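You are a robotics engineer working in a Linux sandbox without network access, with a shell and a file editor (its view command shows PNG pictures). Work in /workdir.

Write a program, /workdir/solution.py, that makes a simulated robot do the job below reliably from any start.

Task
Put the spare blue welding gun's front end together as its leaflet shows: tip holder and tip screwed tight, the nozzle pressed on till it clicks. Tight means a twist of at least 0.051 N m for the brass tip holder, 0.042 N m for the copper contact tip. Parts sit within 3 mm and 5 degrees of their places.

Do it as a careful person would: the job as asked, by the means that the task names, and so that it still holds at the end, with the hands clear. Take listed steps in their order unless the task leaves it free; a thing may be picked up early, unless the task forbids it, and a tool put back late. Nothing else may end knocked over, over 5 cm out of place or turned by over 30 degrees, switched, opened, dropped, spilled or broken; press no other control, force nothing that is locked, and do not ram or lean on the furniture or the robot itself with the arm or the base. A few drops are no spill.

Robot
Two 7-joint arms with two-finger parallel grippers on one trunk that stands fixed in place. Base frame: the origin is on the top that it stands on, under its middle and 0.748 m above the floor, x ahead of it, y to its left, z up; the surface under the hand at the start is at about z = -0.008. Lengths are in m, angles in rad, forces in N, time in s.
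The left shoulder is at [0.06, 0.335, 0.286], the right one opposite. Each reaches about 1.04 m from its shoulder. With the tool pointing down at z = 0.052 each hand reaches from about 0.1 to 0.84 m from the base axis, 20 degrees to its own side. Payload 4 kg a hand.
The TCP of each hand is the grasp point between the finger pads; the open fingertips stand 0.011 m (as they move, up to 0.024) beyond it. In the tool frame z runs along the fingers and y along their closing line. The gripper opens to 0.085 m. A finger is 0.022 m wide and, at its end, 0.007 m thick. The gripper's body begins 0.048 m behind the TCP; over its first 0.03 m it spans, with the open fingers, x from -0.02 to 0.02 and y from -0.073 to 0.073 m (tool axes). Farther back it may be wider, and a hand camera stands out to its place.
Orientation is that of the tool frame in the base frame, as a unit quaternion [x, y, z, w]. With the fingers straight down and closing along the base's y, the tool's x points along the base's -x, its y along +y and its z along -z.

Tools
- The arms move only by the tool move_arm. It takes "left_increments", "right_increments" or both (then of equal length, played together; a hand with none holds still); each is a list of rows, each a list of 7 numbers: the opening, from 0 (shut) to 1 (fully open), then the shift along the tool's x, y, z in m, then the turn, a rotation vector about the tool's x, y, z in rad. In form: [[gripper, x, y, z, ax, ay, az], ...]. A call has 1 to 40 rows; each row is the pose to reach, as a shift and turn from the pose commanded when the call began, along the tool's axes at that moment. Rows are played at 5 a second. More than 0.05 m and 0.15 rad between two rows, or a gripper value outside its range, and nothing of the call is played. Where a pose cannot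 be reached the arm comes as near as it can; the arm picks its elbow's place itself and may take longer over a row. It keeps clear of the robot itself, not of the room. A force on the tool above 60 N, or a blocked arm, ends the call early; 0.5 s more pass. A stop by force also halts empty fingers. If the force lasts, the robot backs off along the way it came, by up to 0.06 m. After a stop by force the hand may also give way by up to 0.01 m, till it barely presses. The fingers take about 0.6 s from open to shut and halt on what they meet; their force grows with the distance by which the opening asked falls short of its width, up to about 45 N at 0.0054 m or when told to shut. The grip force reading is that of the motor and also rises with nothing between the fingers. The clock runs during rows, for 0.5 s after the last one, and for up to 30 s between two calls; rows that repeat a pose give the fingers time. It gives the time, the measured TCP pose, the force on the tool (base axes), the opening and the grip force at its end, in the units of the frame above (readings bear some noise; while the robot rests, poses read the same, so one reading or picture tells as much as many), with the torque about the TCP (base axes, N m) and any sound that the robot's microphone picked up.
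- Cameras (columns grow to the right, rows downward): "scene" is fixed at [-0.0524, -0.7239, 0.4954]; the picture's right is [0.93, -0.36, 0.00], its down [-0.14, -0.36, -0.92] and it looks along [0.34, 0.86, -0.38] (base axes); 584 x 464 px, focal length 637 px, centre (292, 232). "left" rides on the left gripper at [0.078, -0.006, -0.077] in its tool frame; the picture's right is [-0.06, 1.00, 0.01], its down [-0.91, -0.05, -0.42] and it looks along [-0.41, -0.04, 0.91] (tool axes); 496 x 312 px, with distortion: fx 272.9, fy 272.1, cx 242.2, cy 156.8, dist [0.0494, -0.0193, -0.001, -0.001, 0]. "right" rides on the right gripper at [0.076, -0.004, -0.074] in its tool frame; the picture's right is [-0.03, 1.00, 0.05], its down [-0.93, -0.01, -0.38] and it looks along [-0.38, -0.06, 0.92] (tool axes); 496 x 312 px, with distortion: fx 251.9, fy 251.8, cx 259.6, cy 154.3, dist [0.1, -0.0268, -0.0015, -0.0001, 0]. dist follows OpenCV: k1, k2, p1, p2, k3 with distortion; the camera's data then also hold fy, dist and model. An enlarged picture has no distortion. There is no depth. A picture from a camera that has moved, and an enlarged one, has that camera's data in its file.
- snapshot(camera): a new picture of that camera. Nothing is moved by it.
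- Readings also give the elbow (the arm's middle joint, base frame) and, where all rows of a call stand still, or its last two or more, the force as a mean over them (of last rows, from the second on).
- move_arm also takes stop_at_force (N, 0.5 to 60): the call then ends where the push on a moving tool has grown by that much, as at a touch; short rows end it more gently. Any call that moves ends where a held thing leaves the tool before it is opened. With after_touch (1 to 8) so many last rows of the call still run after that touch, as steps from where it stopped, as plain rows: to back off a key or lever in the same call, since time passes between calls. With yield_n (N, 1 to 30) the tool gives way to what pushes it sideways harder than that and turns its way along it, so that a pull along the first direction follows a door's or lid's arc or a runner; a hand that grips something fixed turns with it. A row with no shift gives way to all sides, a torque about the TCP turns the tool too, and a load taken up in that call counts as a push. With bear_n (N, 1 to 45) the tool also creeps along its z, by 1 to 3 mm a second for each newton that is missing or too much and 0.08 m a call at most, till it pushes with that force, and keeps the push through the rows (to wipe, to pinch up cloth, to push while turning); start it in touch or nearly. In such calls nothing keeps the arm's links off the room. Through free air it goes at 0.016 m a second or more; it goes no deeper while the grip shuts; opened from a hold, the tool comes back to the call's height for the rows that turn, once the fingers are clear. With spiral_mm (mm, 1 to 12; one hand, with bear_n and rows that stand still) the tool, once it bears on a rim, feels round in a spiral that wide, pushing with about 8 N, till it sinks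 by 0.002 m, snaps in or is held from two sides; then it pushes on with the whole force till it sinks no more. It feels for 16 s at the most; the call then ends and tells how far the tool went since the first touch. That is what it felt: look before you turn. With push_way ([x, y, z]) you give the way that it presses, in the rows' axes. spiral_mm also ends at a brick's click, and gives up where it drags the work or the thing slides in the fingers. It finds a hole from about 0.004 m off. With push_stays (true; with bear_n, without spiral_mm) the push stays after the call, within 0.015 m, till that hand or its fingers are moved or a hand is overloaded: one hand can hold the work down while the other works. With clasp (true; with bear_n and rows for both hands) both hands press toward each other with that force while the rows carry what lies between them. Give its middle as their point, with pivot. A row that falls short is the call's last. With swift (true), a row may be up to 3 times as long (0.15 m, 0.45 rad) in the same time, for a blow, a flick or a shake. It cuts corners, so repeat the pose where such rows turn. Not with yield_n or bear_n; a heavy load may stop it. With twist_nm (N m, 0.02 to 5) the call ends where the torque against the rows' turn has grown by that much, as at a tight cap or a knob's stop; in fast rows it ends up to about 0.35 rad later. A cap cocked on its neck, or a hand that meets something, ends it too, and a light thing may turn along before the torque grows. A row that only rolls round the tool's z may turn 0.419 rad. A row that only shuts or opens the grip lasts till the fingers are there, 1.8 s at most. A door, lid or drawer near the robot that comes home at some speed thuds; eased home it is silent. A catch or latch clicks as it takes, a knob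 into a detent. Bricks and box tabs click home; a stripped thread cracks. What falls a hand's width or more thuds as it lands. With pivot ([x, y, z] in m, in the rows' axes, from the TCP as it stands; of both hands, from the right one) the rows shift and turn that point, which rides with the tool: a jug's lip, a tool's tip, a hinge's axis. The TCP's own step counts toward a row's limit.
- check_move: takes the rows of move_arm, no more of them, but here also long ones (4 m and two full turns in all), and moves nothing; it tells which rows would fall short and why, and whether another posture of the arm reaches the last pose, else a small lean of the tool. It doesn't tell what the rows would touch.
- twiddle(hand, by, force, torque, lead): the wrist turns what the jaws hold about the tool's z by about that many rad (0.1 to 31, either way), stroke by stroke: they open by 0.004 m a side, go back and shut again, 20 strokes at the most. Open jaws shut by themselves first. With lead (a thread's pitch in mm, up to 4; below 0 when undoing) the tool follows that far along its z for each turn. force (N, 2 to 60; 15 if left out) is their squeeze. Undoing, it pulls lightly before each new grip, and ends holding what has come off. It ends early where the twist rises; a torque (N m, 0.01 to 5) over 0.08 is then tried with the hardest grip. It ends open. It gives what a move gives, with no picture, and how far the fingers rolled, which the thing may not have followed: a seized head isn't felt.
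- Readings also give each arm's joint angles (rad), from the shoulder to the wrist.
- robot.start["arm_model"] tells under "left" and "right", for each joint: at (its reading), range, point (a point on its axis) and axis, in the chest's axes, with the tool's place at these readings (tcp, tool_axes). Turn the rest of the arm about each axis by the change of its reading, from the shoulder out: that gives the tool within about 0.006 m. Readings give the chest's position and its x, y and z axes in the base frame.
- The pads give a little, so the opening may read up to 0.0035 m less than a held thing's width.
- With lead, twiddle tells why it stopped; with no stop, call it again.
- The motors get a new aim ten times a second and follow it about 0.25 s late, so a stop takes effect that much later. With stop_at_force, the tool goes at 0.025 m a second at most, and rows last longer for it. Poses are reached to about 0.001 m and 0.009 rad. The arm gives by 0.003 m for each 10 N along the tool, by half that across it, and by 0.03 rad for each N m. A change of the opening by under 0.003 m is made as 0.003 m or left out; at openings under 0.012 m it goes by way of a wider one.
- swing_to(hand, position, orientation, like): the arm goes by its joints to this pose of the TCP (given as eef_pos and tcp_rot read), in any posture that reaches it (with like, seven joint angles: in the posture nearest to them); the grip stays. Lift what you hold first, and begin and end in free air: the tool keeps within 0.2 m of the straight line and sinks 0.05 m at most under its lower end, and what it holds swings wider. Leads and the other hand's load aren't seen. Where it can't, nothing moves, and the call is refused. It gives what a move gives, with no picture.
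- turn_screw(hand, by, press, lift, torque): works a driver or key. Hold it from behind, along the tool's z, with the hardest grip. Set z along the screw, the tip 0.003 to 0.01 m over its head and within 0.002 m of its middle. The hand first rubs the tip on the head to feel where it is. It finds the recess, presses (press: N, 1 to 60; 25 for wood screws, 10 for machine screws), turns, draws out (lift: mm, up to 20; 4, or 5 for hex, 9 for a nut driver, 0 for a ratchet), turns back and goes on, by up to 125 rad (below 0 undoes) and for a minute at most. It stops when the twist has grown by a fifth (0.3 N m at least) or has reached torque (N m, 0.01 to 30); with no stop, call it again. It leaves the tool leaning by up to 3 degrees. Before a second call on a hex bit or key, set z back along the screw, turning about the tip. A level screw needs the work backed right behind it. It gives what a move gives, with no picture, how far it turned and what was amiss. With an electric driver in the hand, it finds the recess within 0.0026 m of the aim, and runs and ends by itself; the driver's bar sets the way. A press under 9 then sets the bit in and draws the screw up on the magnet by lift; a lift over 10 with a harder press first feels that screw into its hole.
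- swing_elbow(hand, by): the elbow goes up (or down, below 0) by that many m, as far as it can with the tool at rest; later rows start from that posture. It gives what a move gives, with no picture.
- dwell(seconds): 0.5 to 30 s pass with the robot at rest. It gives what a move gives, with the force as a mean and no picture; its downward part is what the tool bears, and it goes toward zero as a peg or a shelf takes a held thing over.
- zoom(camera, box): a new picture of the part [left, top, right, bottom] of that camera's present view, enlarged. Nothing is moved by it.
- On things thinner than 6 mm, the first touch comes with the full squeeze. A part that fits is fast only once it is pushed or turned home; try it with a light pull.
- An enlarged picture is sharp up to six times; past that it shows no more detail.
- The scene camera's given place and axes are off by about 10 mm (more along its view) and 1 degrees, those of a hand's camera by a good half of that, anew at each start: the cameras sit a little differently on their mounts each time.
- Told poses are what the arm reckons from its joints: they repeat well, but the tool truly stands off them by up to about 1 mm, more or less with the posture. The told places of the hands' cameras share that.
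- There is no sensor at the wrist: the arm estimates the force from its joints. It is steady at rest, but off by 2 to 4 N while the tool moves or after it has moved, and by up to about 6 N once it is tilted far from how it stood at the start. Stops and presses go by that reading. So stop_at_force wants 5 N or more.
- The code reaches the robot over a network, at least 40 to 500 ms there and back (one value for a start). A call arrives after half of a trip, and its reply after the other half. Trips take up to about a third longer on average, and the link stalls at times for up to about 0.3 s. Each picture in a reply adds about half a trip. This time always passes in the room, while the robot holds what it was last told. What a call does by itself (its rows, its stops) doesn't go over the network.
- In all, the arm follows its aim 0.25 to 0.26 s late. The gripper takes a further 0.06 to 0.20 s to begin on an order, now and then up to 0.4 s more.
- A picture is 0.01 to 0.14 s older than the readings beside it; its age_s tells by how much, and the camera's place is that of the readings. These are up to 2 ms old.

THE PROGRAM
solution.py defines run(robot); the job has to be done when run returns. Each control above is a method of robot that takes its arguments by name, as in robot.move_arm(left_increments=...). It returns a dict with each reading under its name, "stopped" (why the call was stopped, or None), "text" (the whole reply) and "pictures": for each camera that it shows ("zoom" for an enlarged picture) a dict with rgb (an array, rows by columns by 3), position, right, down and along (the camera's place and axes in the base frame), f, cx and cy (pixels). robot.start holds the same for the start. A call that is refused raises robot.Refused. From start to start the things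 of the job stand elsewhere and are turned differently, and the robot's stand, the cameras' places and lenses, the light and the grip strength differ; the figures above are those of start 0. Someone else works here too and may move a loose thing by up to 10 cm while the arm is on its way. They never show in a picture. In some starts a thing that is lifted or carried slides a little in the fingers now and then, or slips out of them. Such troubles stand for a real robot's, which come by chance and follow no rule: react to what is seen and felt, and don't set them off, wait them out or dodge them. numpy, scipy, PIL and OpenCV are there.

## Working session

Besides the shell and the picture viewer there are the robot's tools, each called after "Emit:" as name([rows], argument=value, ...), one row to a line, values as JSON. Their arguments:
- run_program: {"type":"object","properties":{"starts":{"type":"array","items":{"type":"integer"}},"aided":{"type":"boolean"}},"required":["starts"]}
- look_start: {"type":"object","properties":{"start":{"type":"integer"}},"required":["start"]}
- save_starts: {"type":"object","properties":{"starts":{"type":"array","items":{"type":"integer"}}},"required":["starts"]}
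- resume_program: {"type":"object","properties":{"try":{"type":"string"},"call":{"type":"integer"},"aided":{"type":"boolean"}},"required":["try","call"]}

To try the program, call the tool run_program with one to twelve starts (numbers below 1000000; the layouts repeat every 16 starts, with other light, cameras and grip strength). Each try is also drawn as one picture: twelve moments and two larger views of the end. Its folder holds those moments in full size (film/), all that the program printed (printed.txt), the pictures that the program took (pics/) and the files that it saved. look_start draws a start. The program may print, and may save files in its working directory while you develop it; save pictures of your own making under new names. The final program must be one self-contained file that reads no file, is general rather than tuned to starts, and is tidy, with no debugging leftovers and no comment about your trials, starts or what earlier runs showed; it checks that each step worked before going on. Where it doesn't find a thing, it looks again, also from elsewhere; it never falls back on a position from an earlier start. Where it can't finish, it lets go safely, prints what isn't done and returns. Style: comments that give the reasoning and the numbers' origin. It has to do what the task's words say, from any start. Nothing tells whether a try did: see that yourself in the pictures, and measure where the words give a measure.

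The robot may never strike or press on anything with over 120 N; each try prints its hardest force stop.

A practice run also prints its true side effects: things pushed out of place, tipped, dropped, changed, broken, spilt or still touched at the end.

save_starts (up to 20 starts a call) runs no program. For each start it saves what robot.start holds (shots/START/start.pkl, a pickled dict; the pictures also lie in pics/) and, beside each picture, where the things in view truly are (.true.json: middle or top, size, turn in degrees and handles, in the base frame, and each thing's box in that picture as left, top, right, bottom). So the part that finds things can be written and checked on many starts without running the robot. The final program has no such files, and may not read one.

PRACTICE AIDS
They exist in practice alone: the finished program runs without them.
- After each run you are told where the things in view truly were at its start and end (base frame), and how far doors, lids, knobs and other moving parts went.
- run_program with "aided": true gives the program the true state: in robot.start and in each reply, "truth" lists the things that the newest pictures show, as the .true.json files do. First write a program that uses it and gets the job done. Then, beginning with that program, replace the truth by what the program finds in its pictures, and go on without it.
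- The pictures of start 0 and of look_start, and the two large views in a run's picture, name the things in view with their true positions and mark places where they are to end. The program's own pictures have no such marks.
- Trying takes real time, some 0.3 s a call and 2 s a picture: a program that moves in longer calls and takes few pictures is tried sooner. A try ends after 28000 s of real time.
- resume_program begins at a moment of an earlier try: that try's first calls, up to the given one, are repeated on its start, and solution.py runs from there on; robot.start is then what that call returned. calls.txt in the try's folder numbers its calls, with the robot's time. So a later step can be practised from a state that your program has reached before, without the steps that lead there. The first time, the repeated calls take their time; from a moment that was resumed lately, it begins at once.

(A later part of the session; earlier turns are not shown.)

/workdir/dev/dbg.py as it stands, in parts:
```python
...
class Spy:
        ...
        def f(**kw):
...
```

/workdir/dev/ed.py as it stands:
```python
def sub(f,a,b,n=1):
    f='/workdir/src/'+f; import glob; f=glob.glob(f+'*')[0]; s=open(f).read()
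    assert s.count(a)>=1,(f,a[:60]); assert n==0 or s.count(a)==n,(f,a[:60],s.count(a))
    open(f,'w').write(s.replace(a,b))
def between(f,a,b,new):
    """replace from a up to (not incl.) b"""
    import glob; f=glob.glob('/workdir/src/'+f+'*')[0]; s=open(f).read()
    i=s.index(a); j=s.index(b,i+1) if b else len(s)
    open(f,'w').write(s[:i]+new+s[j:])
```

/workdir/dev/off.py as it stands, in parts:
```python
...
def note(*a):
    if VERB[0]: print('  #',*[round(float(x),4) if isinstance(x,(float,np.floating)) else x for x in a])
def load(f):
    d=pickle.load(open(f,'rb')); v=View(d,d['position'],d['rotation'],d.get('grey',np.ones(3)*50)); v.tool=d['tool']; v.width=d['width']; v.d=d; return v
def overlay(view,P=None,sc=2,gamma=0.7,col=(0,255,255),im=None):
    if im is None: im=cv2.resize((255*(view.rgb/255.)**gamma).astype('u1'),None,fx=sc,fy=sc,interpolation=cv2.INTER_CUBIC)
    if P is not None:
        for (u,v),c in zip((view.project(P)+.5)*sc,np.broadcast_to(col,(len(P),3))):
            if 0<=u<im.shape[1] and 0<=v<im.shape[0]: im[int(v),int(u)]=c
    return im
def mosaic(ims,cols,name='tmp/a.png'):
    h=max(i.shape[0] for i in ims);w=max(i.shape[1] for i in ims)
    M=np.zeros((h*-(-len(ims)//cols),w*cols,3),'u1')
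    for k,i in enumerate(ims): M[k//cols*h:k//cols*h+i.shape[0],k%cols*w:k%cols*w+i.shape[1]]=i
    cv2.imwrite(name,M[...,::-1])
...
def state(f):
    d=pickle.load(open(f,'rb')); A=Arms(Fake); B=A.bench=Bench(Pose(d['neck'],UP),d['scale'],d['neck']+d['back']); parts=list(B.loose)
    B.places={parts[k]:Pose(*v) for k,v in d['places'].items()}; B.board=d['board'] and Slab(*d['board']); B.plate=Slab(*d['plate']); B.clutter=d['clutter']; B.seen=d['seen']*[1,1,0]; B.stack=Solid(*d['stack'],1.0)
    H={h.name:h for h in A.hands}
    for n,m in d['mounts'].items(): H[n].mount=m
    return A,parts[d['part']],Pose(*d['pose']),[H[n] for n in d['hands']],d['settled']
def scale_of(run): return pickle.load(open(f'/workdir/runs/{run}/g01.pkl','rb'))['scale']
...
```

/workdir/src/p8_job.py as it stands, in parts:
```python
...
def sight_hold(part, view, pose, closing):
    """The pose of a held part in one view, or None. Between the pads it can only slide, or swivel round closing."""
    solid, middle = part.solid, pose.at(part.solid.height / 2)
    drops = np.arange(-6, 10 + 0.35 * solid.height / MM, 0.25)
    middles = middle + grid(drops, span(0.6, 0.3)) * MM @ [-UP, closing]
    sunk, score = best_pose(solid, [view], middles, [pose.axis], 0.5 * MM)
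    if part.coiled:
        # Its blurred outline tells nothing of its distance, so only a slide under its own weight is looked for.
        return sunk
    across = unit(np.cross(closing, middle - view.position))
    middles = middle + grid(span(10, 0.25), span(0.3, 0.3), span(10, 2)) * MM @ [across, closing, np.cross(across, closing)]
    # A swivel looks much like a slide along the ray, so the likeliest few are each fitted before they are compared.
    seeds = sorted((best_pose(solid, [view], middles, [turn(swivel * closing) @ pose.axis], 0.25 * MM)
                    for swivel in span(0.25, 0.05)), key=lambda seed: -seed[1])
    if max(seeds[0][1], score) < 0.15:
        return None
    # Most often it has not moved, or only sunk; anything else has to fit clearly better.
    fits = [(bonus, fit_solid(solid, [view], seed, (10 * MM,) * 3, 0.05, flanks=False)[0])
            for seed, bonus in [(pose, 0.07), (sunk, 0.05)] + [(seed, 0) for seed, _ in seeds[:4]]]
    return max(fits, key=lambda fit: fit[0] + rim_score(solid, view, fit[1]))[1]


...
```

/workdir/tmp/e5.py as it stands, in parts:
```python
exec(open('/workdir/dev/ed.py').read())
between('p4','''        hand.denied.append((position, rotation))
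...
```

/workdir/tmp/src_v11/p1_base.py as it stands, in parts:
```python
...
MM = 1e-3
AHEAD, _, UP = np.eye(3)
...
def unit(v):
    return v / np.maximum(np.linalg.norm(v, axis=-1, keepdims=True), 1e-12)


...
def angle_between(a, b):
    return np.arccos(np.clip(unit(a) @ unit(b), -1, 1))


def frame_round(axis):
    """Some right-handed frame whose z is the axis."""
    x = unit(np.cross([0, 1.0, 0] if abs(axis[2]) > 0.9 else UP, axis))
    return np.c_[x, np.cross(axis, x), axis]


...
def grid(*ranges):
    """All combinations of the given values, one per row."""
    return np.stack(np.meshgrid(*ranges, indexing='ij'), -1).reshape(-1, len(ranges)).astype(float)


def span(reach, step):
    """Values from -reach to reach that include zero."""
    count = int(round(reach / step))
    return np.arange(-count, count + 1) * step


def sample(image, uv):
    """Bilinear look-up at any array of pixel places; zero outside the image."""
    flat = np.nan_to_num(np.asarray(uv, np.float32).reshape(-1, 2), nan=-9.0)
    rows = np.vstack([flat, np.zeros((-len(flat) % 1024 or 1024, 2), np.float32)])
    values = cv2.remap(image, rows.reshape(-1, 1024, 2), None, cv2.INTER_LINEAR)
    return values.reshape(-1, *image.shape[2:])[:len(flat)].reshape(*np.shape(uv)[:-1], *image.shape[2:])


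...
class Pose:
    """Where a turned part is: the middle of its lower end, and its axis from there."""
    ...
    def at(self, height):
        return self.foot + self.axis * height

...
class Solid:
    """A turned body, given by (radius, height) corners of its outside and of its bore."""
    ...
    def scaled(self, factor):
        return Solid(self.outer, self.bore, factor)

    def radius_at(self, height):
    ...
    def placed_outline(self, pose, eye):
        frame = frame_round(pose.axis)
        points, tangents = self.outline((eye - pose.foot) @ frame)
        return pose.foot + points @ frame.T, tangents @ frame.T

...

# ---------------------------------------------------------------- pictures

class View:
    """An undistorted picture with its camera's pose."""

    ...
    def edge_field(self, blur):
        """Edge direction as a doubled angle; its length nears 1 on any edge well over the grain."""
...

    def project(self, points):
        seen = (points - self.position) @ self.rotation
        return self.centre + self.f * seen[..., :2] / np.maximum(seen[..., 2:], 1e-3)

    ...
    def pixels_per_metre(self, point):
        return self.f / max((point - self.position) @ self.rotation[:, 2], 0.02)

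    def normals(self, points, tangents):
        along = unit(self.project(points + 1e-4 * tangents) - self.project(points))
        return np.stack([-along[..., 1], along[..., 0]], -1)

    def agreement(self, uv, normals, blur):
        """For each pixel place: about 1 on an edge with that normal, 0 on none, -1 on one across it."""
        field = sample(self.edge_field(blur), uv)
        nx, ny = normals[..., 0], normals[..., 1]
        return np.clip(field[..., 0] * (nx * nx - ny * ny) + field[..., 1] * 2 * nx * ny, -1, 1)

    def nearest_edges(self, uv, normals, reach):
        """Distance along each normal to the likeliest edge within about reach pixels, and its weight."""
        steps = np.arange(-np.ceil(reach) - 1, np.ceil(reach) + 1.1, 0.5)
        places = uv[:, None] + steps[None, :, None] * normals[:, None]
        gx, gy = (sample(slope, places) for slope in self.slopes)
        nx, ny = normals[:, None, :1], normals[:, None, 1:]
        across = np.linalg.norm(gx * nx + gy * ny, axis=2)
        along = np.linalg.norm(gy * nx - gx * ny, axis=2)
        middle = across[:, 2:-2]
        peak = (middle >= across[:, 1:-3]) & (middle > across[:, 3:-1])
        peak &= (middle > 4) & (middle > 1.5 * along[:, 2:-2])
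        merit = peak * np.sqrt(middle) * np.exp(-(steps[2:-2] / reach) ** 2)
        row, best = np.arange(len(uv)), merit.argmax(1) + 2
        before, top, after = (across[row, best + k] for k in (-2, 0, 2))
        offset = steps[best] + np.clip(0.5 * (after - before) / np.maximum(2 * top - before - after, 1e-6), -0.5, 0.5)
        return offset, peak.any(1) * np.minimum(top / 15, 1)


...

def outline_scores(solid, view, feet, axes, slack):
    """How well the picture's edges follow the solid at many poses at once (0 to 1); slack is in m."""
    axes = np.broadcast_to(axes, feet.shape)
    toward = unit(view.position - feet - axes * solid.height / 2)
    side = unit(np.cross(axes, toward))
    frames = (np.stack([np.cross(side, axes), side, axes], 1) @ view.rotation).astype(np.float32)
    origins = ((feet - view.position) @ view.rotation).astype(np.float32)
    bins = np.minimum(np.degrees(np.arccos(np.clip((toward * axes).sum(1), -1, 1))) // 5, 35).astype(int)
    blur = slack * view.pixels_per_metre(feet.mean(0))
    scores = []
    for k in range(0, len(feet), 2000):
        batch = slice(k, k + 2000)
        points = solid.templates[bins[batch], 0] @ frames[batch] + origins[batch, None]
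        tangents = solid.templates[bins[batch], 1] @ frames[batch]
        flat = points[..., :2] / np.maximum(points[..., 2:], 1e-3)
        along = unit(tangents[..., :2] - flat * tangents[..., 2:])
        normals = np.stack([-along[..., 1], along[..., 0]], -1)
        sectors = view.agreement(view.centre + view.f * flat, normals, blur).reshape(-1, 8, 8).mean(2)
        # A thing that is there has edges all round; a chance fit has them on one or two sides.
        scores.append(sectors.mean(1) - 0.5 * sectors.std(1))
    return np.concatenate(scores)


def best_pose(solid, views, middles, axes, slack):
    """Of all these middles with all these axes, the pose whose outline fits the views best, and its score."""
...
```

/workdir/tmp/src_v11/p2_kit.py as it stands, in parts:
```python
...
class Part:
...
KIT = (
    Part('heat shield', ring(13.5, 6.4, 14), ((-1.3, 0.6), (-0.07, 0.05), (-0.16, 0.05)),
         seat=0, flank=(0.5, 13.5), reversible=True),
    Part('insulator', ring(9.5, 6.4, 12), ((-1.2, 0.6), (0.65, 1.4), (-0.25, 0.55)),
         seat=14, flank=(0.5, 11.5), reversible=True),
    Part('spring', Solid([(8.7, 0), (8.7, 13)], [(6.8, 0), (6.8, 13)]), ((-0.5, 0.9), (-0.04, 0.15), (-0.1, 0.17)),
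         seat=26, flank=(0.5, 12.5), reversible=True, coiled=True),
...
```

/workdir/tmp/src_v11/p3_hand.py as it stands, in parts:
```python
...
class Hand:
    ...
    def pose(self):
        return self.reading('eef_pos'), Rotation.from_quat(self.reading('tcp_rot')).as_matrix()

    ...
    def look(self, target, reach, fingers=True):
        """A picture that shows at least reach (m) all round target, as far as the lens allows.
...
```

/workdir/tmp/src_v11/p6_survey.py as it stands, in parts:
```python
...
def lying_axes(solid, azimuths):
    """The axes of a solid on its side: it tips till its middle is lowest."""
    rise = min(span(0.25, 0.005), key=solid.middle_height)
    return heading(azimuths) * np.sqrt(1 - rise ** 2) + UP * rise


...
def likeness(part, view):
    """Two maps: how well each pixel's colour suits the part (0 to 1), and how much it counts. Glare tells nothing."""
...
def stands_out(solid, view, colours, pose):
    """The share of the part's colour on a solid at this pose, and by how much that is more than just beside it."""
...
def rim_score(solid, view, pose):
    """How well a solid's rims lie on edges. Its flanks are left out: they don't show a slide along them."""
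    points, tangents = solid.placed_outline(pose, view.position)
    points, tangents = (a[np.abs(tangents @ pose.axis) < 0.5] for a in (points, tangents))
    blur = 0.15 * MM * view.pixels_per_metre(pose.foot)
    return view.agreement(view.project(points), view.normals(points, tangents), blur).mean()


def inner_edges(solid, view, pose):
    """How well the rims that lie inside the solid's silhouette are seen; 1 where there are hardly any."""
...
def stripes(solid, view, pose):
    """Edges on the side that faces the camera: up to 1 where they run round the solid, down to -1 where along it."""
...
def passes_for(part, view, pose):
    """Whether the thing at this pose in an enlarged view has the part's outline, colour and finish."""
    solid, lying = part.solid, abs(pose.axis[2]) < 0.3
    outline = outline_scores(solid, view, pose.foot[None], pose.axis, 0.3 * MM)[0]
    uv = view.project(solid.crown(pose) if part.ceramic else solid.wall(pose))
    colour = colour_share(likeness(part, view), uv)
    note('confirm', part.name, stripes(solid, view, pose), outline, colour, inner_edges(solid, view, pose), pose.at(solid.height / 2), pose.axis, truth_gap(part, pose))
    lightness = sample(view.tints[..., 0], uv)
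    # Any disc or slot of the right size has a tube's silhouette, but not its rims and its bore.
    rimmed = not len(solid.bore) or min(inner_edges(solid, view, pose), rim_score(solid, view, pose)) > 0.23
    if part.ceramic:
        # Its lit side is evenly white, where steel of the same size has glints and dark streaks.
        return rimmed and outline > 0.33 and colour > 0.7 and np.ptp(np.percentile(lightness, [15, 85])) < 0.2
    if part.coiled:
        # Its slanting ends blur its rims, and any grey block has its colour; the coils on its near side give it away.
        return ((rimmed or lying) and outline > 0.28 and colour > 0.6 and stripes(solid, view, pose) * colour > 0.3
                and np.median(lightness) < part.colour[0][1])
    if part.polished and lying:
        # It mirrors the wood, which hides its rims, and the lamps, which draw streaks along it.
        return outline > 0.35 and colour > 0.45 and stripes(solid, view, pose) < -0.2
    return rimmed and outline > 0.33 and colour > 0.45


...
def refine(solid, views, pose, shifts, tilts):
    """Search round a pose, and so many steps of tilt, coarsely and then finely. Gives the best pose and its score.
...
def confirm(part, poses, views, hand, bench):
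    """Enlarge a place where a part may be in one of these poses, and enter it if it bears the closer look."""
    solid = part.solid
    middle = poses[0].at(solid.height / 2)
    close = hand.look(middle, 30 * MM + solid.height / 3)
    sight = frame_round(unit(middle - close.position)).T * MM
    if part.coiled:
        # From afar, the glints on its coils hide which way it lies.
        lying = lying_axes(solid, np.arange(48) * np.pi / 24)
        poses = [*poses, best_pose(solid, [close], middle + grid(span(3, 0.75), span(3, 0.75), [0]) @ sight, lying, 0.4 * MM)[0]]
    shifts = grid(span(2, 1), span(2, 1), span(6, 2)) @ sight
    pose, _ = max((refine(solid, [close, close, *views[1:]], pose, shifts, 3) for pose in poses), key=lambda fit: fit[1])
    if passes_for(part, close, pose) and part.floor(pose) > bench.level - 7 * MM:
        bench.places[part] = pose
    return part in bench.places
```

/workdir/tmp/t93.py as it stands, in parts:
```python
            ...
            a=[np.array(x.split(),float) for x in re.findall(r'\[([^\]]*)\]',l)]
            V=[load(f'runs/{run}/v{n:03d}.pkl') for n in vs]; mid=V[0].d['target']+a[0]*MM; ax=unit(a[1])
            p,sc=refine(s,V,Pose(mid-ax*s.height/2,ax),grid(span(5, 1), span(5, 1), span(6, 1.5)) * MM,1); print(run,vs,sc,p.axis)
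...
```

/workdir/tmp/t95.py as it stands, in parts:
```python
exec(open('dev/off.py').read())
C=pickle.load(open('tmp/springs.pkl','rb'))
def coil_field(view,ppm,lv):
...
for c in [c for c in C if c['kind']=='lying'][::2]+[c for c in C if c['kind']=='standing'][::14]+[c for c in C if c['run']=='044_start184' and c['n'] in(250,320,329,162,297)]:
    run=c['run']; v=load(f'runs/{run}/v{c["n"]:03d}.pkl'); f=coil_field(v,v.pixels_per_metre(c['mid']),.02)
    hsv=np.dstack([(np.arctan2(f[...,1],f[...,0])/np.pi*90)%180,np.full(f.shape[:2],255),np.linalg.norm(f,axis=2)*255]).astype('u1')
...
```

View /workdir/tmp/a.png

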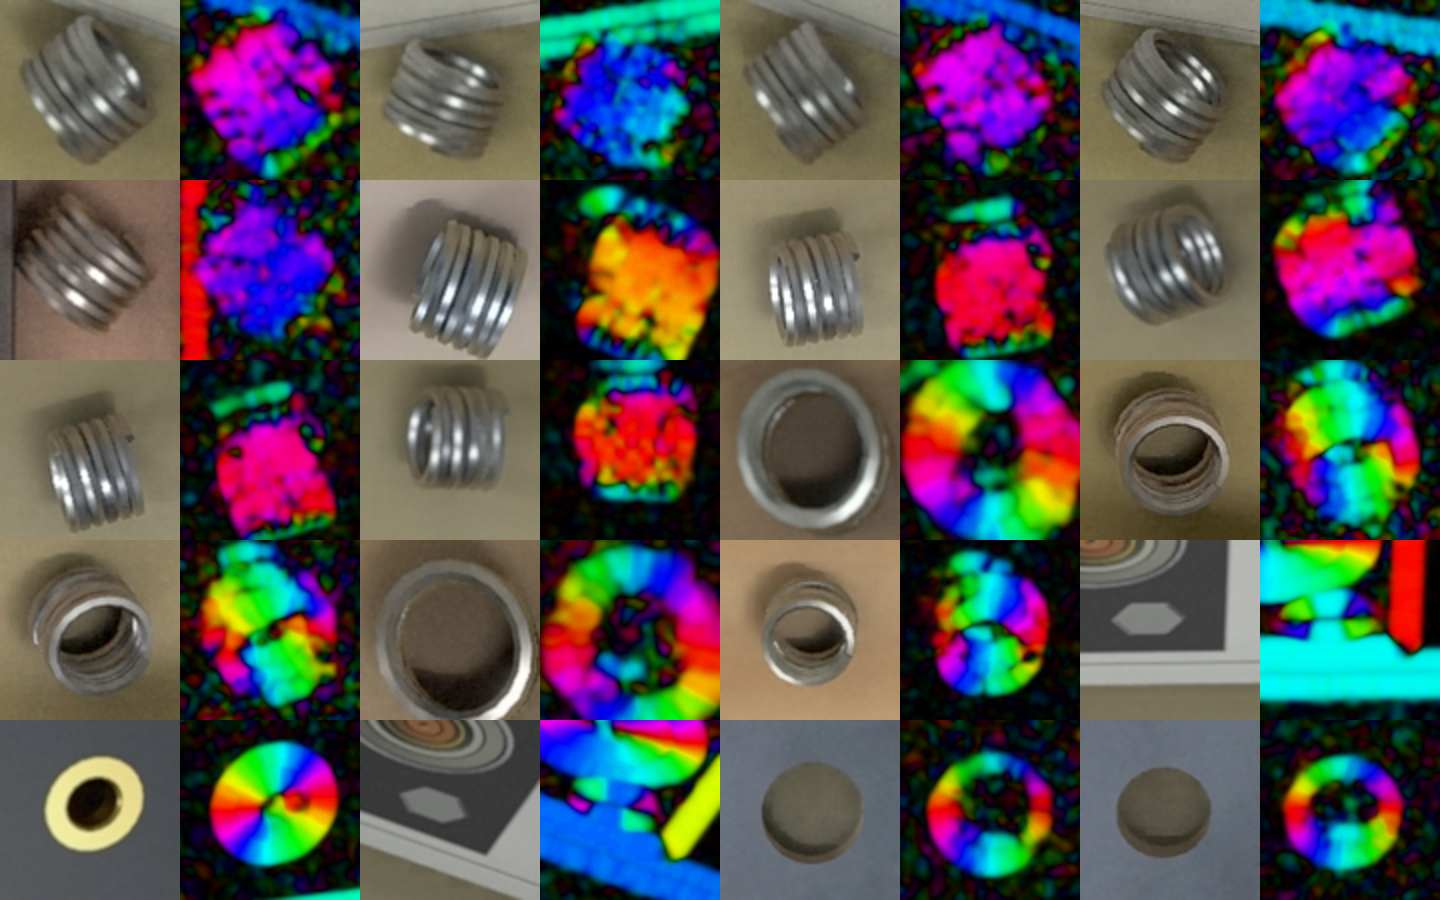

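```bash
cd /workdir && cat > tmp/e.py <<'E'
exec(open('dev/ed.py').read())
sub('p1','''        return Solid(self.outer, self.bore, factor)
''','''        return type(self)(self.outer, self.bore, factor)
''')
sub('p1','''

# ---------------------------------------------------------------- pictures
''','''

class Coil(Solid):
    """A tube wound from six turns of wire."""

    @cached_property
    def turns(self):
        """A solid with a rim along each turn and along each groove between them."""
        heights, grooves = np.linspace(0, self.height, 13), np.resize([0.5 * MM, 0], 13)
        return Solid(np.c_[self.radius - grooves, heights], np.c_[self.bore[0, 0] + grooves, heights], 1.0)


# ---------------------------------------------------------------- pictures

def alignment(field, uv, normals):
    """For each pixel place in a field of edge directions: about 1 on an edge with that normal, 0 on none, -1 across one."""
    values, nx, ny = sample(field, uv), normals[..., 0], normals[..., 1]
    return np.clip(values[..., 0] * (nx * nx - ny * ny) + values[..., 1] * 2 * nx * ny, -1, 1)

''')
between('p1','    def agreement(','    def nearest_edges','''    def agreement(self, uv, normals, blur):
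        return alignment(self.edge_field(blur), uv, normals)

''')
sub('p1','''    def project(self, points):''','''    def stripe_field(self, period):
        """The same for stripes that many pixels apart. It fills a striped patch, and soft shadows don't show in it."""
        period = round(period)
        if ('stripes', period) not in self._fields:
            image = np.log(self.rgb.mean(2, np.float32) + 10)
            band = cv2.GaussianBlur(image, (0, 0), 0.1 * period) - cv2.GaussianBlur(image, (0, 0), 0.2 * period)
            gx, gy = cv2.Sobel(band, -1, 1, 0) * period, cv2.Sobel(band, -1, 0, 1) * period
            xx, yy, xy = (cv2.GaussianBlur(a * b, (0, 0), 0.27 * period) for a, b in ((gx, gx), (gy, gy), (gx, gy)))
            self._fields['stripes', period] = np.dstack([xx - yy, 2 * xy]) / (xx + yy + 0.12)[..., None]
        return self._fields['stripes', period]

    def project(self, points):''')
between('p1','def outline_scores(','    axes = np.broadcast_to','''def outline_scores(solid, view, feet, axes, slack):
    """How well the picture's edges follow the solid at many poses at once (0 to 1); slack is in m."""
    pixels = view.pixels_per_metre(feet.mean(0))
    scores = template_scores(solid, view, feet, axes, view.edge_field(slack * pixels))
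    # A coil's ragged sides make a poorer outline than its shadow does, so its turns count too where they can be seen.
    if isinstance(solid, Coil) and pixels * solid.height > 30:
        scores = 0.6 * scores + 0.4 * template_scores(solid.turns, view, feet, axes, view.stripe_field(pixels * solid.height / 6))
    return scores


def template_scores(solid, view, feet, axes, field):
''')
sub('p1','''    blur = slack * view.pixels_per_metre(feet.mean(0))
''','')
sub('p1','view.agreement(view.centre + view.f * flat, normals, blur)','alignment(field, view.centre + view.f * flat, normals)')
sub('p1',"Part('spring', Solid(","Part('spring', Coil(")
E
python3 tmp/e.py; cat > tmp/t94.py <<'E'
exec(open('dev/off.py').read())
C=pickle.load(open('tmp/springs.pkl','rb'))
ims=[]; out=[]
L=[c for c in C if c['kind']==sys.argv[1]]
if len(sys.argv)>2: L=L[int(sys.argv[2])::int(sys.argv[3])]
PS={}
for c in L:
    run=c['run']; sc=scale_of(run); part=PS.setdefault(run,KIT[2].scaled(sc)); v=load(f'runs/{run}/v{c["n"]:03d}.pkl'); T=[load(f'runs/{run}/v{n:03d}.pkl') for n in c['tile']]
    S=part.solid; middle=v.d['target']; sight = frame_round(unit(middle - v.position)).T * MM
    lying = lying_axes(part.solid, np.arange(24) * np.pi / 24)
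    p=best_pose(S, [v], middle + grid(span(4.5, 0.75), span(4.5, 0.75), [0]) @ sight, lying, 0.4 * MM)[0]
    shifts = grid(span(2, 1), span(2, 1), span(6, 2)) @ sight
    F=[refine(S,[v,v,*T[1:]],q,shifts,3) for q in (p,Pose(c['mid']-UP*S.height/2,UP))]
    p,s=max(F,key=lambda f:f[1]); px=v.pixels_per_metre(p.foot)
    o=template_scores(S.turns,v,p.foot[None],p.axis,v.stripe_field(px*S.height/6))[0]; o2=template_scores(S,v,p.foot[None],p.axis,v.edge_field(.3*MM*px))[0]
    col,con=stands_out(S,v,likeness(part,v),p)
    print(run,c['n'],'lie %.2f stand %.2f ribs %.2f plain %.2f'%(F[0][1],F[1][1],o,o2),'stripes %.2f col %.2f con %.2f inner %.2f rim %.2f'%(stripes(S,v,p),col,con,inner_edges(S,v,p),rim_score(S,v,p)),'z %.2f'%abs(p.axis[2]),'slant %.2f'%angle_between(p.axis,v.position-p.foot),((p.at(S.height/2)-c['true'])*1e3).round(1),flush=True)
    im=overlay(v,part.solid.placed_outline(p,v.position)[0],sc=3); k=((v.project(c['true'])+.5)*3).astype(int)
    ims.append(im[max(k[1]-130,0):k[1]+130,max(k[0]-130,0):k[0]+130].copy())
if sys.argv[1]=='lying': mosaic(ims,5)
E
(python3 tmp/t94.py standing > tmp/st.txt &) ; time python3 tmp/t94.py lying
```

```text
Traceback (most recent call last):
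  File "/workdir/tmp/e.py", line 59, in <module>
    sub('p1',"Part('spring', Solid(","Part('spring', Coil(")
    ~~~^^^^^^^^^^^^^^^^^^^^^^^^^^^^^^^^^^^^^^^^^^^^^^^^^^^^^
  File "<string>", line 3, in sub
AssertionError: ('/workdir/src/p1_base.py', "Part('spring', Solid(")
Traceback (most recent call last):
  File "/workdir/tmp/t94.py", line 15, in <module>
    o=template_scores(S.turns,v,p.foot[None],p.axis,v.stripe_field(px*S.height/6))[0]; o2=template_scores(S,v,p.foot[None],p.axis,v.edge_field(.3*MM*px))[0]
                      ^^^^^^^
AttributeError: 'Solid' object has no attribute 'turns'
Traceback (most recent call last):
  File "/workdir/tmp/t94.py", line 15, in <module>
    o=template_scores(S.turns,v,p.foot[None],p.axis,v.stripe_field(px*S.height/6))[0]; o2=template_scores(S,v,p.foot[None],p.axis,v.edge_field(.3*MM*px))[0]
                      ^^^^^^^
AttributeError: 'Solid' object has no attribute 'turns'

real	0m2.285s
user	0m2.053s
sys	0m0.196s
```

```bash
cd /workdir && sed -i "s/Part('spring', Solid(/Part('spring', Coil(/" src/p2_kit.py; (python3 tmp/t94.py standing > tmp/st.txt &) ; time python3 tmp/t94.py lying
```

```text
032_start107 126 lie 0.33 stand 0.25 ribs 0.62 plain 0.35 stripes 0.46 col 1.00 con 0.62 inner 0.22 rim 0.23 z 0.00 slant 1.80 [ 0.3 -0.4 -1. ]
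032_start107 142 lie 0.28 stand 0.17 ribs 0.69 plain 0.36 stripes 0.37 col 0.99 con 0.56 inner 0.09 rim 0.26 z 0.00 slant 1.38 [0.7 1.6 3.8]
032_start107 216 lie 0.31 stand 0.23 ribs 0.67 plain 0.34 stripes 0.39 col 0.97 con 0.60 inner 0.23 rim 0.24 z 0.00 slant 1.80 [ 0.6 -0.9  1. ]
032_start107 231 lie 0.29 stand 0.19 ribs 0.52 plain 0.34 stripes 0.50 col 0.99 con 0.62 inner 0.07 rim 0.26 z 0.00 slant 1.36 [ 0.1 -0.9 -0.3]
032_start107 301 lie 0.32 stand 0.23 ribs 0.65 plain 0.28 stripes 0.39 col 0.98 con 0.62 inner 1.00 rim 0.24 z 0.00 slant 1.67 [ 0.2  0.1 -3. ]
032_start107 317 lie 0.30 stand 0.22 ribs 0.59 plain 0.38 stripes 0.33 col 0.99 con 0.58 inner 0.17 rim 0.31 z 0.00 slant 1.24 [ 0.  -2.4 -3. ]
032_start107 389 lie 0.33 stand 0.27 ribs 0.64 plain 0.32 stripes 0.40 col 0.98 con 0.67 inner 0.22 rim 0.29 z 0.00 slant 1.92 [ 1.4  1.7 -0.3]
032_start107 405 lie 0.31 stand 0.16 ribs 0.61 plain 0.37 stripes 0.40 col 1.00 con 0.57 inner 1.00 rim 0.32 z 0.00 slant 1.44 [1.1 1.1 4. ]
032_start99 97 lie 0.30 stand 0.15 ribs 0.66 plain 0.34 stripes 0.37 col 0.90 con 0.04 inner 0.49 rim 0.28 z 0.00 slant 1.72 [-0.8  0.8 -1.4]
032_start99 170 lie 0.30 stand 0.14 ribs 0.67 plain 0.34 stripes 0.46 col 0.94 con 0.07 inner 1.00 rim 0.34 z 0.00 slant 1.66 [-0.7  0.4 -2.7]
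044_start176 94 lie 0.28 stand 0.21 ribs 0.73 plain 0.39 stripes 0.34 col 0.82 con 0.00 inner 1.00 rim 0.30 z 0.00 slant 1.47 [ 1.2  2.  -1.3]
044_start184 120 lie 0.36 stand 0.26 ribs 0.68 plain 0.38 stripes 0.48 col 0.90 con 0.28 inner 0.49 rim 0.38 z 0.00 slant 1.23 [1.4 1.3 0.5]
044_start184 131 lie 0.30 stand 0.17 ribs 0.50 plain 0.23 stripes 0.43 col 0.74 con 0.18 inner 1.00 rim 0.30 z 0.00 slant 1.47 [ 2.7  1.3 -4.1]
044_start184 139 lie 0.28 stand 0.16 ribs 0.49 plain 0.24 stripes 0.38 col 0.73 con 0.21 inner 1.00 rim 0.28 z 0.00 slant 1.47 [ 3.1  1.6 -2.6]
044_start184 179 lie 0.28 stand 0.25 ribs 0.68 plain 0.30 stripes 0.41 col 0.89 con 0.34 inner 0.24 rim 0.31 z 0.00 slant 2.01 [0.6 1.1 0.7]
044_start184 221 lie 0.28 stand 0.16 ribs 0.68 plain 0.29 stripes 0.39 col 0.88 con 0.29 inner 1.00 rim 0.25 z 0.00 slant 1.47 [-1.6 -0.5 -5.8]
044_start184 229 lie 0.26 stand 0.16 ribs 0.67 plain 0.27 stripes 0.38 col 0.84 con 0.31 inner 1.00 rim 0.29 z 0.00 slant 1.50 [-0.   0.5 -2.1]
044_start184 306 lie 0.26 stand 0.22 ribs 0.63 plain 0.28 stripes 0.47 col 0.87 con 0.33 inner 0.16 rim 0.27 z 0.00 slant 1.91 [0.8 1.  1.4]
044_start184 312 lie 0.27 stand 0.20 ribs 0.60 plain 0.32 stripes 0.22 col 0.88 con 0.35 inner 0.18 rim 0.25 z 0.00 slant 1.27 [ 0.6  0.9 -0.7]
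real	0m46.636s
user	0m45.694s
sys	0m0.471s
```

```bash
cd /workdir && (python3 tmp/t94.py neg 0 2 > tmp/n0.txt &) ; python3 tmp/t94.py neg 1 2 > tmp/n1.txt; sleep 30; sort -k8,8n tmp/st.txt | sed 's/_start/_/' | awk 'NR<=22 || NR%8==0'; echo; cat tmp/n?.txt | sed 's/_start/_/' | sort -k8,8nr | head -45
```

```text
043_169 33 lie 0.27 stand 0.44 ribs 0.68 plain 0.57 stripes 0.76 col 0.98 con 0.36 inner 0.50 rim 0.54 z 1.00 slant 0.22 [ 2.  -0.4  0.5]
035_107 42 lie 0.25 stand 0.42 ribs 0.69 plain 0.44 stripes 0.68 col 0.99 con 0.82 inner 0.38 rim 0.46 z 1.00 slant 0.34 [0.9 0.3 0.8]
041_128 31 lie 0.25 stand 0.35 ribs 0.69 plain 0.47 stripes 0.60 col 0.97 con 0.13 inner 0.48 rim 0.46 z 1.00 slant 0.49 [ 0.8 -0.5 -0.3]
042_149 45 lie 0.23 stand 0.44 ribs 0.69 plain 0.57 stripes 0.80 col 0.99 con 0.01 inner 0.50 rim 0.54 z 1.00 slant 0.23 [-0.1  1.  -2.5]
044_179 88 lie 0.31 stand 0.46 ribs 0.69 plain 0.57 stripes 0.74 col 0.99 con 0.40 inner 0.50 rim 0.56 z 1.00 slant 0.39 [1.6 0.4 1.5]
032_80 35 lie 0.25 stand 0.35 ribs 0.70 plain 0.45 stripes 0.65 col 0.99 con 0.00 inner 0.42 rim 0.44 z 1.00 slant 0.46 [-0.3  0.2  0. ]
041_136 42 lie 0.22 stand 0.41 ribs 0.70 plain 0.51 stripes 0.61 col 1.00 con 0.82 inner 0.48 rim 0.52 z 1.00 slant 0.46 [ 2.2 -1.5  2.9]
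042_128 33 lie 0.26 stand 0.36 ribs 0.70 plain 0.48 stripes 0.61 col 0.97 con 0.12 inner 0.49 rim 0.47 z 1.00 slant 0.49 [ 3.6 -1.6  4.8]
034_104 45 lie 0.28 stand 0.37 ribs 0.71 plain 0.43 stripes 0.70 col 0.95 con 0.00 inner 0.40 rim 0.42 z 1.00 slant 0.50 [3.5 1.1 7.1]
035_104 76 lie 0.23 stand 0.37 ribs 0.71 plain 0.47 stripes 0.70 col 0.95 con 0.00 inner 0.36 rim 0.44 z 1.00 slant 0.57 [2.1 2.9 7.3]
035_99 38 lie 0.31 stand 0.46 ribs 0.71 plain 0.51 stripes 0.64 col 0.99 con 0.10 inner 0.45 rim 0.48 z 1.00 slant 0.45 [1.  1.6 2. ]
042_138 42 lie 0.27 stand 0.40 ribs 0.71 plain 0.52 stripes 0.59 col 1.00 con 0.01 inner 0.42 rim 0.47 z 1.00 slant 0.36 [-0.4  0.9  3.2]
041_129 38 lie 0.28 stand 0.35 ribs 0.72 plain 0.43 stripes 0.70 col 0.94 con 0.00 inner 0.42 rim 0.42 z 1.00 slant 0.45 [2.6 0.8 3.1]
041_135 116 lie 0.21 stand 0.43 ribs 0.72 plain 0.50 stripes 0.70 col 0.99 con 0.00 inner 0.45 rim 0.45 z 1.00 slant 0.28 [1.9 1.2 0.5]
042_130 34 lie 0.23 stand 0.35 ribs 0.72 plain 0.39 stripes 0.71 col 0.92 con 0.19 inner 0.33 rim 0.41 z 1.00 slant 0.34 [-2.3 -1.8 -1.9]
043_163 38 lie 0.30 stand 0.43 ribs 0.72 plain 0.54 stripes 0.77 col 0.98 con 0.00 inner 0.50 rim 0.54 z 1.00 slant 0.51 [-0.6 -0.5 -0.3]
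044_184 48 lie 0.22 stand 0.41 ribs 0.72 plain 0.50 stripes 0.64 col 1.00 con 0.34 inner 0.47 rim 0.49 z 1.00 slant 0.40 [1.7 1.  1.6]
032_104 37 lie 0.26 stand 0.38 ribs 0.73 plain 0.45 stripes 0.70 col 0.93 con 0.00 inner 0.40 rim 0.42 z 1.00 slant 0.50 [1.8 0.1 3.6]
034_99 38 lie 0.32 stand 0.46 ribs 0.73 plain 0.51 stripes 0.63 col 0.99 con 0.11 inner 0.47 rim 0.49 z 1.00 slant 0.46 [1.1 1.5 2.5]
035_115 38 lie 0.33 stand 0.47 ribs 0.73 plain 0.56 stripes 0.81 col 0.97 con 0.38 inner 0.50 rim 0.54 z 1.00 slant 0.45 [-0.3 -1.4  1.8]
041_133 42 lie 0.34 stand 0.43 ribs 0.73 plain 0.47 stripes 0.69 col 0.99 con 0.62 inner 0.44 rim 0.47 z 1.00 slant 0.51 [0.3 0.3 2.3]
042_144 33 lie 0.26 stand 0.45 ribs 0.73 plain 0.52 stripes 0.62 col 0.93 con 0.93 inner 0.46 rim 0.51 z 1.00 slant 0.46 [ 0.3 -0.6  2.8]
043_163 90 lie 0.25 stand 0.48 ribs 0.73 plain 0.64 stripes 0.72 col 0.98 con 0.00 inner 0.54 rim 0.59 z 1.00 slant 0.30 [-0.7 -0.4  0.8]
032_99 34 lie 0.31 stand 0.47 ribs 0.75 plain 0.52 stripes 0.63 col 1.00 con 0.11 inner 0.45 rim 0.50 z 1.00 slant 0.46 [0.3 1.  0.5]
041_130 37 lie 0.24 stand 0.37 ribs 0.77 plain 0.41 stripes 0.69 col 0.94 con 0.23 inner 0.28 rim 0.34 z 1.00 slant 0.33 [-1.   1.7  9.6]
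041_134 113 lie 0.30 stand 0.45 ribs 0.79 plain 0.55 stripes 0.83 col 1.00 con 0.04 inner 0.52 rim 0.51 z 1.00 slant 0.27 [ 1.  -0.9  1.3]
044_183 34 lie 0.20 stand 0.50 ribs 0.81 plain 0.68 stripes 0.96 col 0.98 con 0.49 inner 0.61 rim 0.61 z 1.00 slant 0.04 [-0.7 -0.9  4.8]
044_189 41 lie 0.20 stand 0.48 ribs 0.84 plain 0.53 stripes 0.89 col 0.99 con 0.72 inner 0.45 rim 0.50 z 1.00 slant 0.16 [ 0.6 -0.1  1.5]

041_130 132 lie 0.32 stand 0.38 ribs 0.88 plain 0.25 stripes 0.78 col 0.85 con 0.00 inner 0.56 rim 0.24 z 1.00 slant 0.13 [74.2 25.7 -0.4]
041_130 36 lie 0.35 stand 0.56 ribs 0.88 plain 0.58 stripes 0.85 col 0.94 con 0.00 inner 0.77 rim 0.58 z 0.88 slant 0.01 [-131.5    8.    17.4]
044_184 250 lie 0.32 stand 0.49 ribs 0.88 plain 0.28 stripes 0.75 col 0.70 con 0.00 inner 0.49 rim 0.32 z 0.86 slant 0.09 [290.1 -64.9   6.2]
041_130 74 lie 0.35 stand 0.56 ribs 0.86 plain 0.60 stripes 0.82 col 0.90 con 0.00 inner 0.71 rim 0.60 z 0.89 slant 0.06 [-131.7    7.4   16.2]
041_130 87 lie 0.33 stand 0.55 ribs 0.86 plain 0.49 stripes 0.71 col 0.91 con 0.06 inner 0.61 rim 0.51 z 0.93 slant 0.01 [-132.3    6.7   13.7]
032_107 129 lie 0.35 stand 0.50 ribs 0.84 plain 0.22 stripes 0.81 col 0.44 con 0.00 inner 0.34 rim 0.21 z 0.83 slant 0.04 [ -58.2 -276.6    7.9]
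032_99 123 lie 0.15 stand 0.42 ribs 0.80 plain 0.25 stripes 0.66 col 0.74 con 0.00 inner 0.64 rim 0.31 z 0.89 slant 0.03 [ 138.3 -217.7    6.2]
032_99 160 lie 0.26 stand 0.42 ribs 0.77 plain 0.24 stripes 0.78 col 0.92 con 0.00 inner 0.48 rim 0.27 z 1.00 slant 0.24 [ 147.8 -359.9    2.7]
044_184 354 lie 0.29 stand 0.43 ribs 0.70 plain 0.25 stripes 0.89 col 0.97 con 0.37 inner 0.36 rim 0.23 z 0.97 slant 0.12 [ 179.9 -479.4   -7.7]
044_184 329 lie 0.26 stand 0.44 ribs 0.68 plain 0.30 stripes 0.80 col 0.91 con 0.35 inner 0.44 rim 0.29 z 0.95 slant 0.00 [ 172.9 -446.4   -3.5]
044_184 372 lie 0.22 stand 0.44 ribs 0.65 plain 0.33 stripes 0.86 col 0.95 con 0.37 inner 0.44 rim 0.30 z 0.99 slant 0.15 [ 180.7 -479.7   -8.3]
032_107 136 lie 0.35 stand 0.39 ribs 0.63 plain 0.33 stripes 0.42 col 0.42 con 0.42 inner 0.11 rim 0.28 z 0.90 slant 0.12 [-254.6  198.5    0.4]
044_184 355 lie 0.31 stand 0.43 ribs 0.62 plain 0.27 stripes 0.67 col 0.89 con 0.31 inner 0.54 rim 0.37 z 0.91 slant 0.04 [ 163.5 -411.4   -6.3]
032_107 217 lie 0.21 stand 0.09 ribs 0.60 plain 0.26 stripes 0.30 col 0.98 con 0.20 inner 1.00 rim 0.46 z 0.00 slant 1.52 [  -5.5 -194.6   15.7]
041_130 134 lie 0.22 stand 0.29 ribs 0.57 plain 0.21 stripes 0.51 col 0.98 con 0.02 inner 0.27 rim 0.20 z 1.00 slant 0.24 [164.2 150.5  29.3]
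044_184 162 lie 0.20 stand 0.09 ribs 0.56 plain 0.20 stripes 0.42 col 1.00 con 0.18 inner 1.00 rim 0.38 z 0.00 slant 1.61 [389.7 113.2   5.2]
032_107 319 lie 0.21 stand 0.04 ribs 0.55 plain 0.19 stripes 0.25 col 0.93 con 0.29 inner 1.00 rim 0.45 z 0.00 slant 1.53 [29.3 35.9  5.1]
032_99 129 lie 0.32 stand 0.37 ribs 0.55 plain 0.35 stripes 0.40 col 0.52 con 0.52 inner 0.21 rim 0.34 z 1.00 slant 0.15 [-125.2  246.8    5.3]
044_184 337 lie 0.14 stand 0.43 ribs 0.55 plain 0.34 stripes 0.87 col 0.94 con 0.34 inner 0.47 rim 0.30 z 1.00 slant 0.16 [ 228.2 -431.9  -10.4]
044_184 297 lie 0.21 stand 0.10 ribs 0.54 plain 0.19 stripes 0.37 col 1.00 con 0.17 inner 1.00 rim 0.35 z 0.00 slant 1.45 [387.4 108.5  17.7]
041_135 108 lie 0.33 stand 0.38 ribs 0.53 plain 0.38 stripes 0.42 col 0.69 con 0.69 inner 0.20 rim 0.35 z 0.88 slant 0.27 [-201.1  204.4    5.8]
044_184 320 lie 0.12 stand 0.40 ribs 0.53 plain 0.29 stripes 0.87 col 0.95 con 0.38 inner 0.51 rim 0.31 z 1.00 slant 0.19 [ 228.  -432.2  -10. ]
044_184 328 lie 0.15 stand 0.40 ribs 0.53 plain 0.28 stripes 0.75 col 0.85 con 0.26 inner 0.48 rim 0.30 z 1.00 slant 0.22 [ 228.1 -431.6  -10.3]
044_184 338 lie 0.17 stand 0.39 ribs 0.53 plain 0.30 stripes 0.78 col 0.82 con 0.29 inner 0.53 rim 0.31 z 1.00 slant 0.27 [ 172.7 -445.9   -8.5]
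044_184 349 lie 0.13 stand 0.40 ribs 0.52 plain 0.37 stripes 0.64 col 0.69 con 0.09 inner 0.49 rim 0.34 z 1.00 slant 0.05 [ 230.1 -431.7   -9.6]
044_184 360 lie 0.25 stand 0.38 ribs 0.51 plain 0.28 stripes 0.80 col 0.88 con 0.33 inner 0.49 rim 0.29 z 1.00 slant 0.26 [ 164.1 -412.8   -8.4]
044_184 366 lie 0.15 stand 0.39 ribs 0.51 plain 0.28 stripes 0.85 col 0.93 con 0.39 inner 0.52 rim 0.31 z 1.00 slant 0.19 [ 117.4 -459.7   -7.4]
032_107 320 lie 0.16 stand 0.05 ribs 0.47 plain 0.21 stripes 0.31 col 0.92 con 0.47 inner 1.00 rim 0.50 z 0.15 slant 1.55 [117.1 329.   -1.5]
032_99 124 lie 0.21 stand 0.13 ribs 0.46 plain 0.18 stripes 0.31 col 0.99 con 0.03 inner 1.00 rim 0.34 z 0.00 slant 1.47 [ 191.9 -163.5   17.4]
044_184 367 lie 0.14 stand 0.34 ribs 0.45 plain 0.24 stripes 0.82 col 0.93 con 0.36 inner 0.46 rim 0.25 z 1.00 slant 0.20 [ 164.9 -411.6   -8. ]
032_107 128 lie 0.21 stand 0.09 ribs 0.41 plain 0.18 stripes 0.20 col 0.96 con 0.02 inner 1.00 rim 0.33 z 0.00 slant 1.55 [ 26.7 -40.6  21.1]
032_107 232 lie 0.17 stand 0.04 ribs 0.39 plain 0.13 stripes 0.25 col 0.98 con 0.35 inner 1.00 rim 0.34 z 0.00 slant 1.59 [29.2 39.3 11.2]
041_130 77 lie 0.17 stand 0.27 ribs 0.39 plain 0.23 stripes 0.21 col 0.69 con 0.00 inner 0.46 rim 0.25 z 1.00 slant 0.33 [74.8 25.4  1.5]
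044_184 361 lie 0.29 stand 0.40 ribs 0.39 plain 0.29 stripes 0.74 col 0.91 con 0.33 inner 0.38 rim 0.26 z 0.93 slant 0.10 [ 115.2 -461.2   -7.8]
032_107 120 lie 0.25 stand 0.10 ribs 0.38 plain 0.31 stripes 0.34 col 1.00 con 0.63 inner 1.00 rim 0.74 z 0.29 slant 1.55 [-204.5  -14.5   -3.8]
041_130 98 lie 0.24 stand 0.16 ribs 0.38 plain 0.25 stripes 0.24 col 0.83 con 0.00 inner 0.43 rim 0.30 z 0.52 slant 0.91 [159.4 145.5  21.7]
044_184 269 lie 0.19 stand 0.23 ribs 0.38 plain 0.25 stripes 0.41 col 0.87 con 0.51 inner 0.21 rim 0.21 z 0.92 slant 0.07 [ 132.8 -254.9   11.7]
032_107 234 lie 0.18 stand 0.06 ribs 0.37 plain 0.20 stripes 0.35 col 0.81 con 0.00 inner 0.30 rim 0.24 z 0.52 slant 2.06 [30.6 60.7 22.3]
041_130 133 lie 0.20 stand 0.21 ribs 0.36 plain 0.20 stripes 0.38 col 0.75 con 0.42 inner 0.20 rim 0.22 z 0.91 slant 0.10 [ 23.5 -61.3  22.9]
041_130 120 lie 0.15 stand 0.21 ribs 0.35 plain 0.16 stripes 0.39 col 0.56 con 0.18 inner 0.30 rim 0.17 z 0.94 slant 0.09 [ 24.6 -62.2  28.4]
032_99 122 lie 0.23 stand 0.08 ribs 0.34 plain 0.33 stripes 0.22 col 1.00 con 0.31 inner 1.00 rim 0.61 z 0.00 slant 1.58 [227.3   1.3  24.7]
043_166 45 lie 0.25 stand 0.18 ribs 0.34 plain 0.27 stripes 0.16 col 0.39 con 0.00 inner 0.45 rim 0.21 z 0.52 slant 2.19 [ -58.4 -180.2   17.6]
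041_130 118 lie 0.17 stand 0.17 ribs 0.33 plain 0.16 stripes 0.28 col 0.43 con 0.16 inner 0.27 rim 0.15 z 0.97 slant 0.14 [-14.7 -62.5  15.3]
044_184 186 lie 0.36 stand 0.36 ribs 0.33 plain 0.42 stripes 0.48 col 0.58 con 0.58 inner 0.36 rim 0.46 z 0.38 slant 2.24 [111.5 436.1   1.7]
044_184 298 lie 0.13 stand 0.14 ribs 0.32 plain 0.16 stripes 0.06 col 1.00 con 0.33 inner 0.06 rim 0.17 z 0.93 slant 0.41 [414.2 223.   30. ]
```

```bash
cd /workdir && cat > tmp/e.py <<'E'
exec(open('dev/ed.py').read())
between('p6','''    if part.coiled:
        # Its slanting''','    if part.polished and lying','''    if part.coiled:
        # End on, any grey ring or hole has much of its look. From the side, long straight edges pass for
        # its turns, but these fit just as well a little farther along.
        sight = unit(view.position - pose.foot)
        aside = unit(np.cross(pose.axis, sight)) * solid.radius
        beside = outline_scores(solid, view, pose.foot + [aside, -aside], pose.axis, 0.3 * MM).max()
        note('coil', outline, 0.3 + 0.18 * abs(pose.axis @ sight), beside)
        return ((rimmed or lying) and outline > max(0.3 + 0.18 * abs(pose.axis @ sight), beside + 0.15)
                and colour > 0.65 and np.median(lightness) < part.colour[0][1])
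''')
sub('p6','''        lying = lying_axes(solid, np.arange(48) * np.pi / 24)
        poses = [*poses, best_pose(solid, [close], middle + grid(span(3, 0.75), span(3, 0.75), [0]) @ sight, lying, 0.4 * MM)[0]]
''','''        middles = middle + grid(span(4.5, 0.75), span(4.5, 0.75), [0]) @ sight
        poses = [*poses, best_pose(solid, [close], middles, lying_axes(solid, np.arange(24) * np.pi / 24), 0.4 * MM)[0]]
''')
E
python3 tmp/e.py; cat > tmp/t96.py <<'E'
exec(open('dev/off.py').read())
C=pickle.load(open('tmp/springs.pkl','rb'))
hard={(l.split()[0],int(l.split()[1])) for f in('n0','n1') for l in open(f'tmp/{f}.txt') if float(l.split()[7])>.25}
L=[c for c in C if c['kind']!='neg' or (c['run'],c['n']) in hard][int(sys.argv[1])::2]; BS={}
for c in L:
    run=c['run']
    if run not in BS: BS[run]=state(f'runs/{run}/g01.pkl')[0].bench
    B=BS[run]; part=B.loose[2]; B.places={}
    v=load(f'runs/{run}/v{c["n"]:03d}.pkl'); T=[load(f'runs/{run}/v{n:03d}.pkl') for n in c['tile']]; got=[]; note=lambda *a: got.append(a)
    H=type('H',(),dict(look=lambda *a:v))(); h=part.solid.height/2
    ok=confirm(part,[Pose(v.d['target']-UP*h,UP),Pose(c['mid']-c['axis']*h,c['axis'])],T,H,B); a,b=got[-2:]
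    print(c['kind'],ok,run,c['n'],'margin %.2f peak %.2f col %.2f z %.2f'%(b[1]-b[2],b[1]-b[3],a[4],a[7][2]),((a[6]-c['true'])*1e3).round(1),flush=True)
E
(python3 tmp/t96.py 0 > tmp/c0.txt &) ; python3 tmp/t96.py 1 > tmp/c1.txt; sleep 20; cat tmp/c?.txt | cut -d' ' -f1,2 | sort | uniq -c; cat tmp/c?.txt | grep "^lying" | sort -k6,6n | head -6;  cat tmp/c?.txt | grep "^standing" | sort -k6,6n | head -6; cat tmp/c?.txt | grep "^standing False"; cat tmp/c?.txt | grep "^neg" | sort -k6,6nr | head -24
```

```text
      1 lying False
     18 lying True
     57 neg False
      3 neg True
      1 standing False
     69 standing True
lying False 044_start184 229 margin -0.00 peak 0.13 col 0.66 z 0.00 [ 3.7  1.4 -2.3]
lying True 044_start184 139 margin 0.01 peak 0.19 col 0.70 z 0.00 [ 3.8  2.1 -0.8]
lying True 044_start184 131 margin 0.02 peak 0.26 col 0.74 z 0.00 [ 2.7  1.3 -4.1]
lying True 044_start184 221 margin 0.03 peak 0.21 col 0.71 z 0.00 [ 3.   1.1 -3.2]
lying True 044_start184 306 margin 0.06 peak 0.50 col 0.87 z 0.00 [0.6 1.3 1.2]
lying True 032_start107 231 margin 0.07 peak 0.35 col 0.99 z 0.00 [ 0.2 -0.3  1.4]
standing True 041_start130 64 margin 0.05 peak 0.71 col 0.94 z 1.00 [-1.2  0.8  7.8]
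standing True 042_start130 34 margin 0.05 peak 0.69 col 0.92 z 1.00 [-2.1 -1.2  0. ]
standing True 041_start130 75 margin 0.06 peak 0.71 col 0.95 z 1.00 [-1.1  0.7  7.6]
standing True 041_start139 38 margin 0.06 peak 0.72 col 0.97 z 1.00 [-0.6  0.3  1.1]
standing True 035_start107 42 margin 0.07 peak 0.71 col 0.99 z 1.00 [0.9 0.3 0.8]
standing True 032_start80 35 margin 0.08 peak 0.81 col 0.99 z 1.00 [-0.3  0.2  0. ]
standing False 041_start130 119 margin 0.10 peak 0.80 col 0.98 z 1.00 [-2.  -0.5  3. ]
neg False 041_start130 74 margin 0.22 peak 0.84 col 0.90 z 0.90 [-131.7    7.4   16.2]
neg False 041_start130 36 margin 0.21 peak 0.85 col 0.93 z 0.90 [-131.5    8.    17.4]
neg True 041_start130 87 margin 0.14 peak 0.79 col 0.96 z 0.88 [-133.1    6.3   14.3]
neg True 032_start107 234 margin 0.09 peak 0.19 col 0.70 z 0.00 [32.1 61.6 28.3]
neg True 044_start184 250 margin 0.07 peak 0.77 col 0.69 z 0.88 [289.2 -65.6   4.3]
neg False 032_start107 319 margin 0.03 peak 0.03 col 0.91 z 0.00 [29.4 34.5  3.8]
neg False 032_start107 120 margin 0.02 peak 0.20 col 0.97 z 0.25 [-206.1  -18.3   -8.1]
neg False 032_start99 121 margin 0.02 peak 0.07 col 0.97 z 0.00 [208.4  20.4  16.2]
neg False 032_start99 122 margin 0.02 peak 0.06 col 1.00 z 0.00 [227.3   1.2  31.9]
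neg False 041_start130 132 margin 0.02 peak 0.63 col 0.85 z 1.00 [74.2 25.7 -0.4]
neg False 044_start184 202 margin 0.02 peak 0.10 col 1.00 z 0.00 [407.4 252.6  17.5]
neg False 032_start107 129 margin 0.01 peak 0.67 col 0.45 z 0.84 [ -58.8 -277.5    6.2]
neg False 044_start184 297 margin 0.01 peak 0.15 col 1.00 z 0.00 [387.4 108.5  17.7]
neg False 044_start184 299 margin 0.01 peak 0.03 col 1.00 z 0.00 [428.3 260.2  28. ]
neg False 032_start107 304 margin 0.00 peak 0.02 col 0.99 z 0.00 [   0.4 -173.6   -4.2]
neg False 044_start184 161 margin 0.00 peak 0.00 col 1.00 z 0.00 [394.2 150.3  -0. ]
neg False 044_start184 338 margin -0.00 peak 0.60 col 0.96 z 0.99 [ 171.5 -445.9   -9.4]
neg False 032_start107 217 margin -0.01 peak 0.14 col 0.99 z 0.00 [  -4.8 -200.3   18.5]
neg False 032_start99 123 margin -0.01 peak 0.70 col 0.74 z 0.89 [ 138.3 -217.7    6.2]
neg False 032_start99 160 margin -0.02 peak 0.65 col 0.91 z 1.00 [ 147.8 -359.9    2.7]
neg False 044_start184 360 margin -0.02 peak 0.57 col 0.96 z 0.99 [ 163.  -413.2   -8.7]
neg False 044_start184 372 margin -0.02 peak 0.58 col 0.95 z 0.99 [ 180.7 -479.7   -8.2]
neg False 032_start107 136 margin -0.03 peak 0.52 col 0.41 z 0.83 [-254.1  198.3    2.9]
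neg False 032_start99 124 margin -0.03 peak 0.10 col 0.99 z 0.00 [ 192.2 -162.9   19.3]
```

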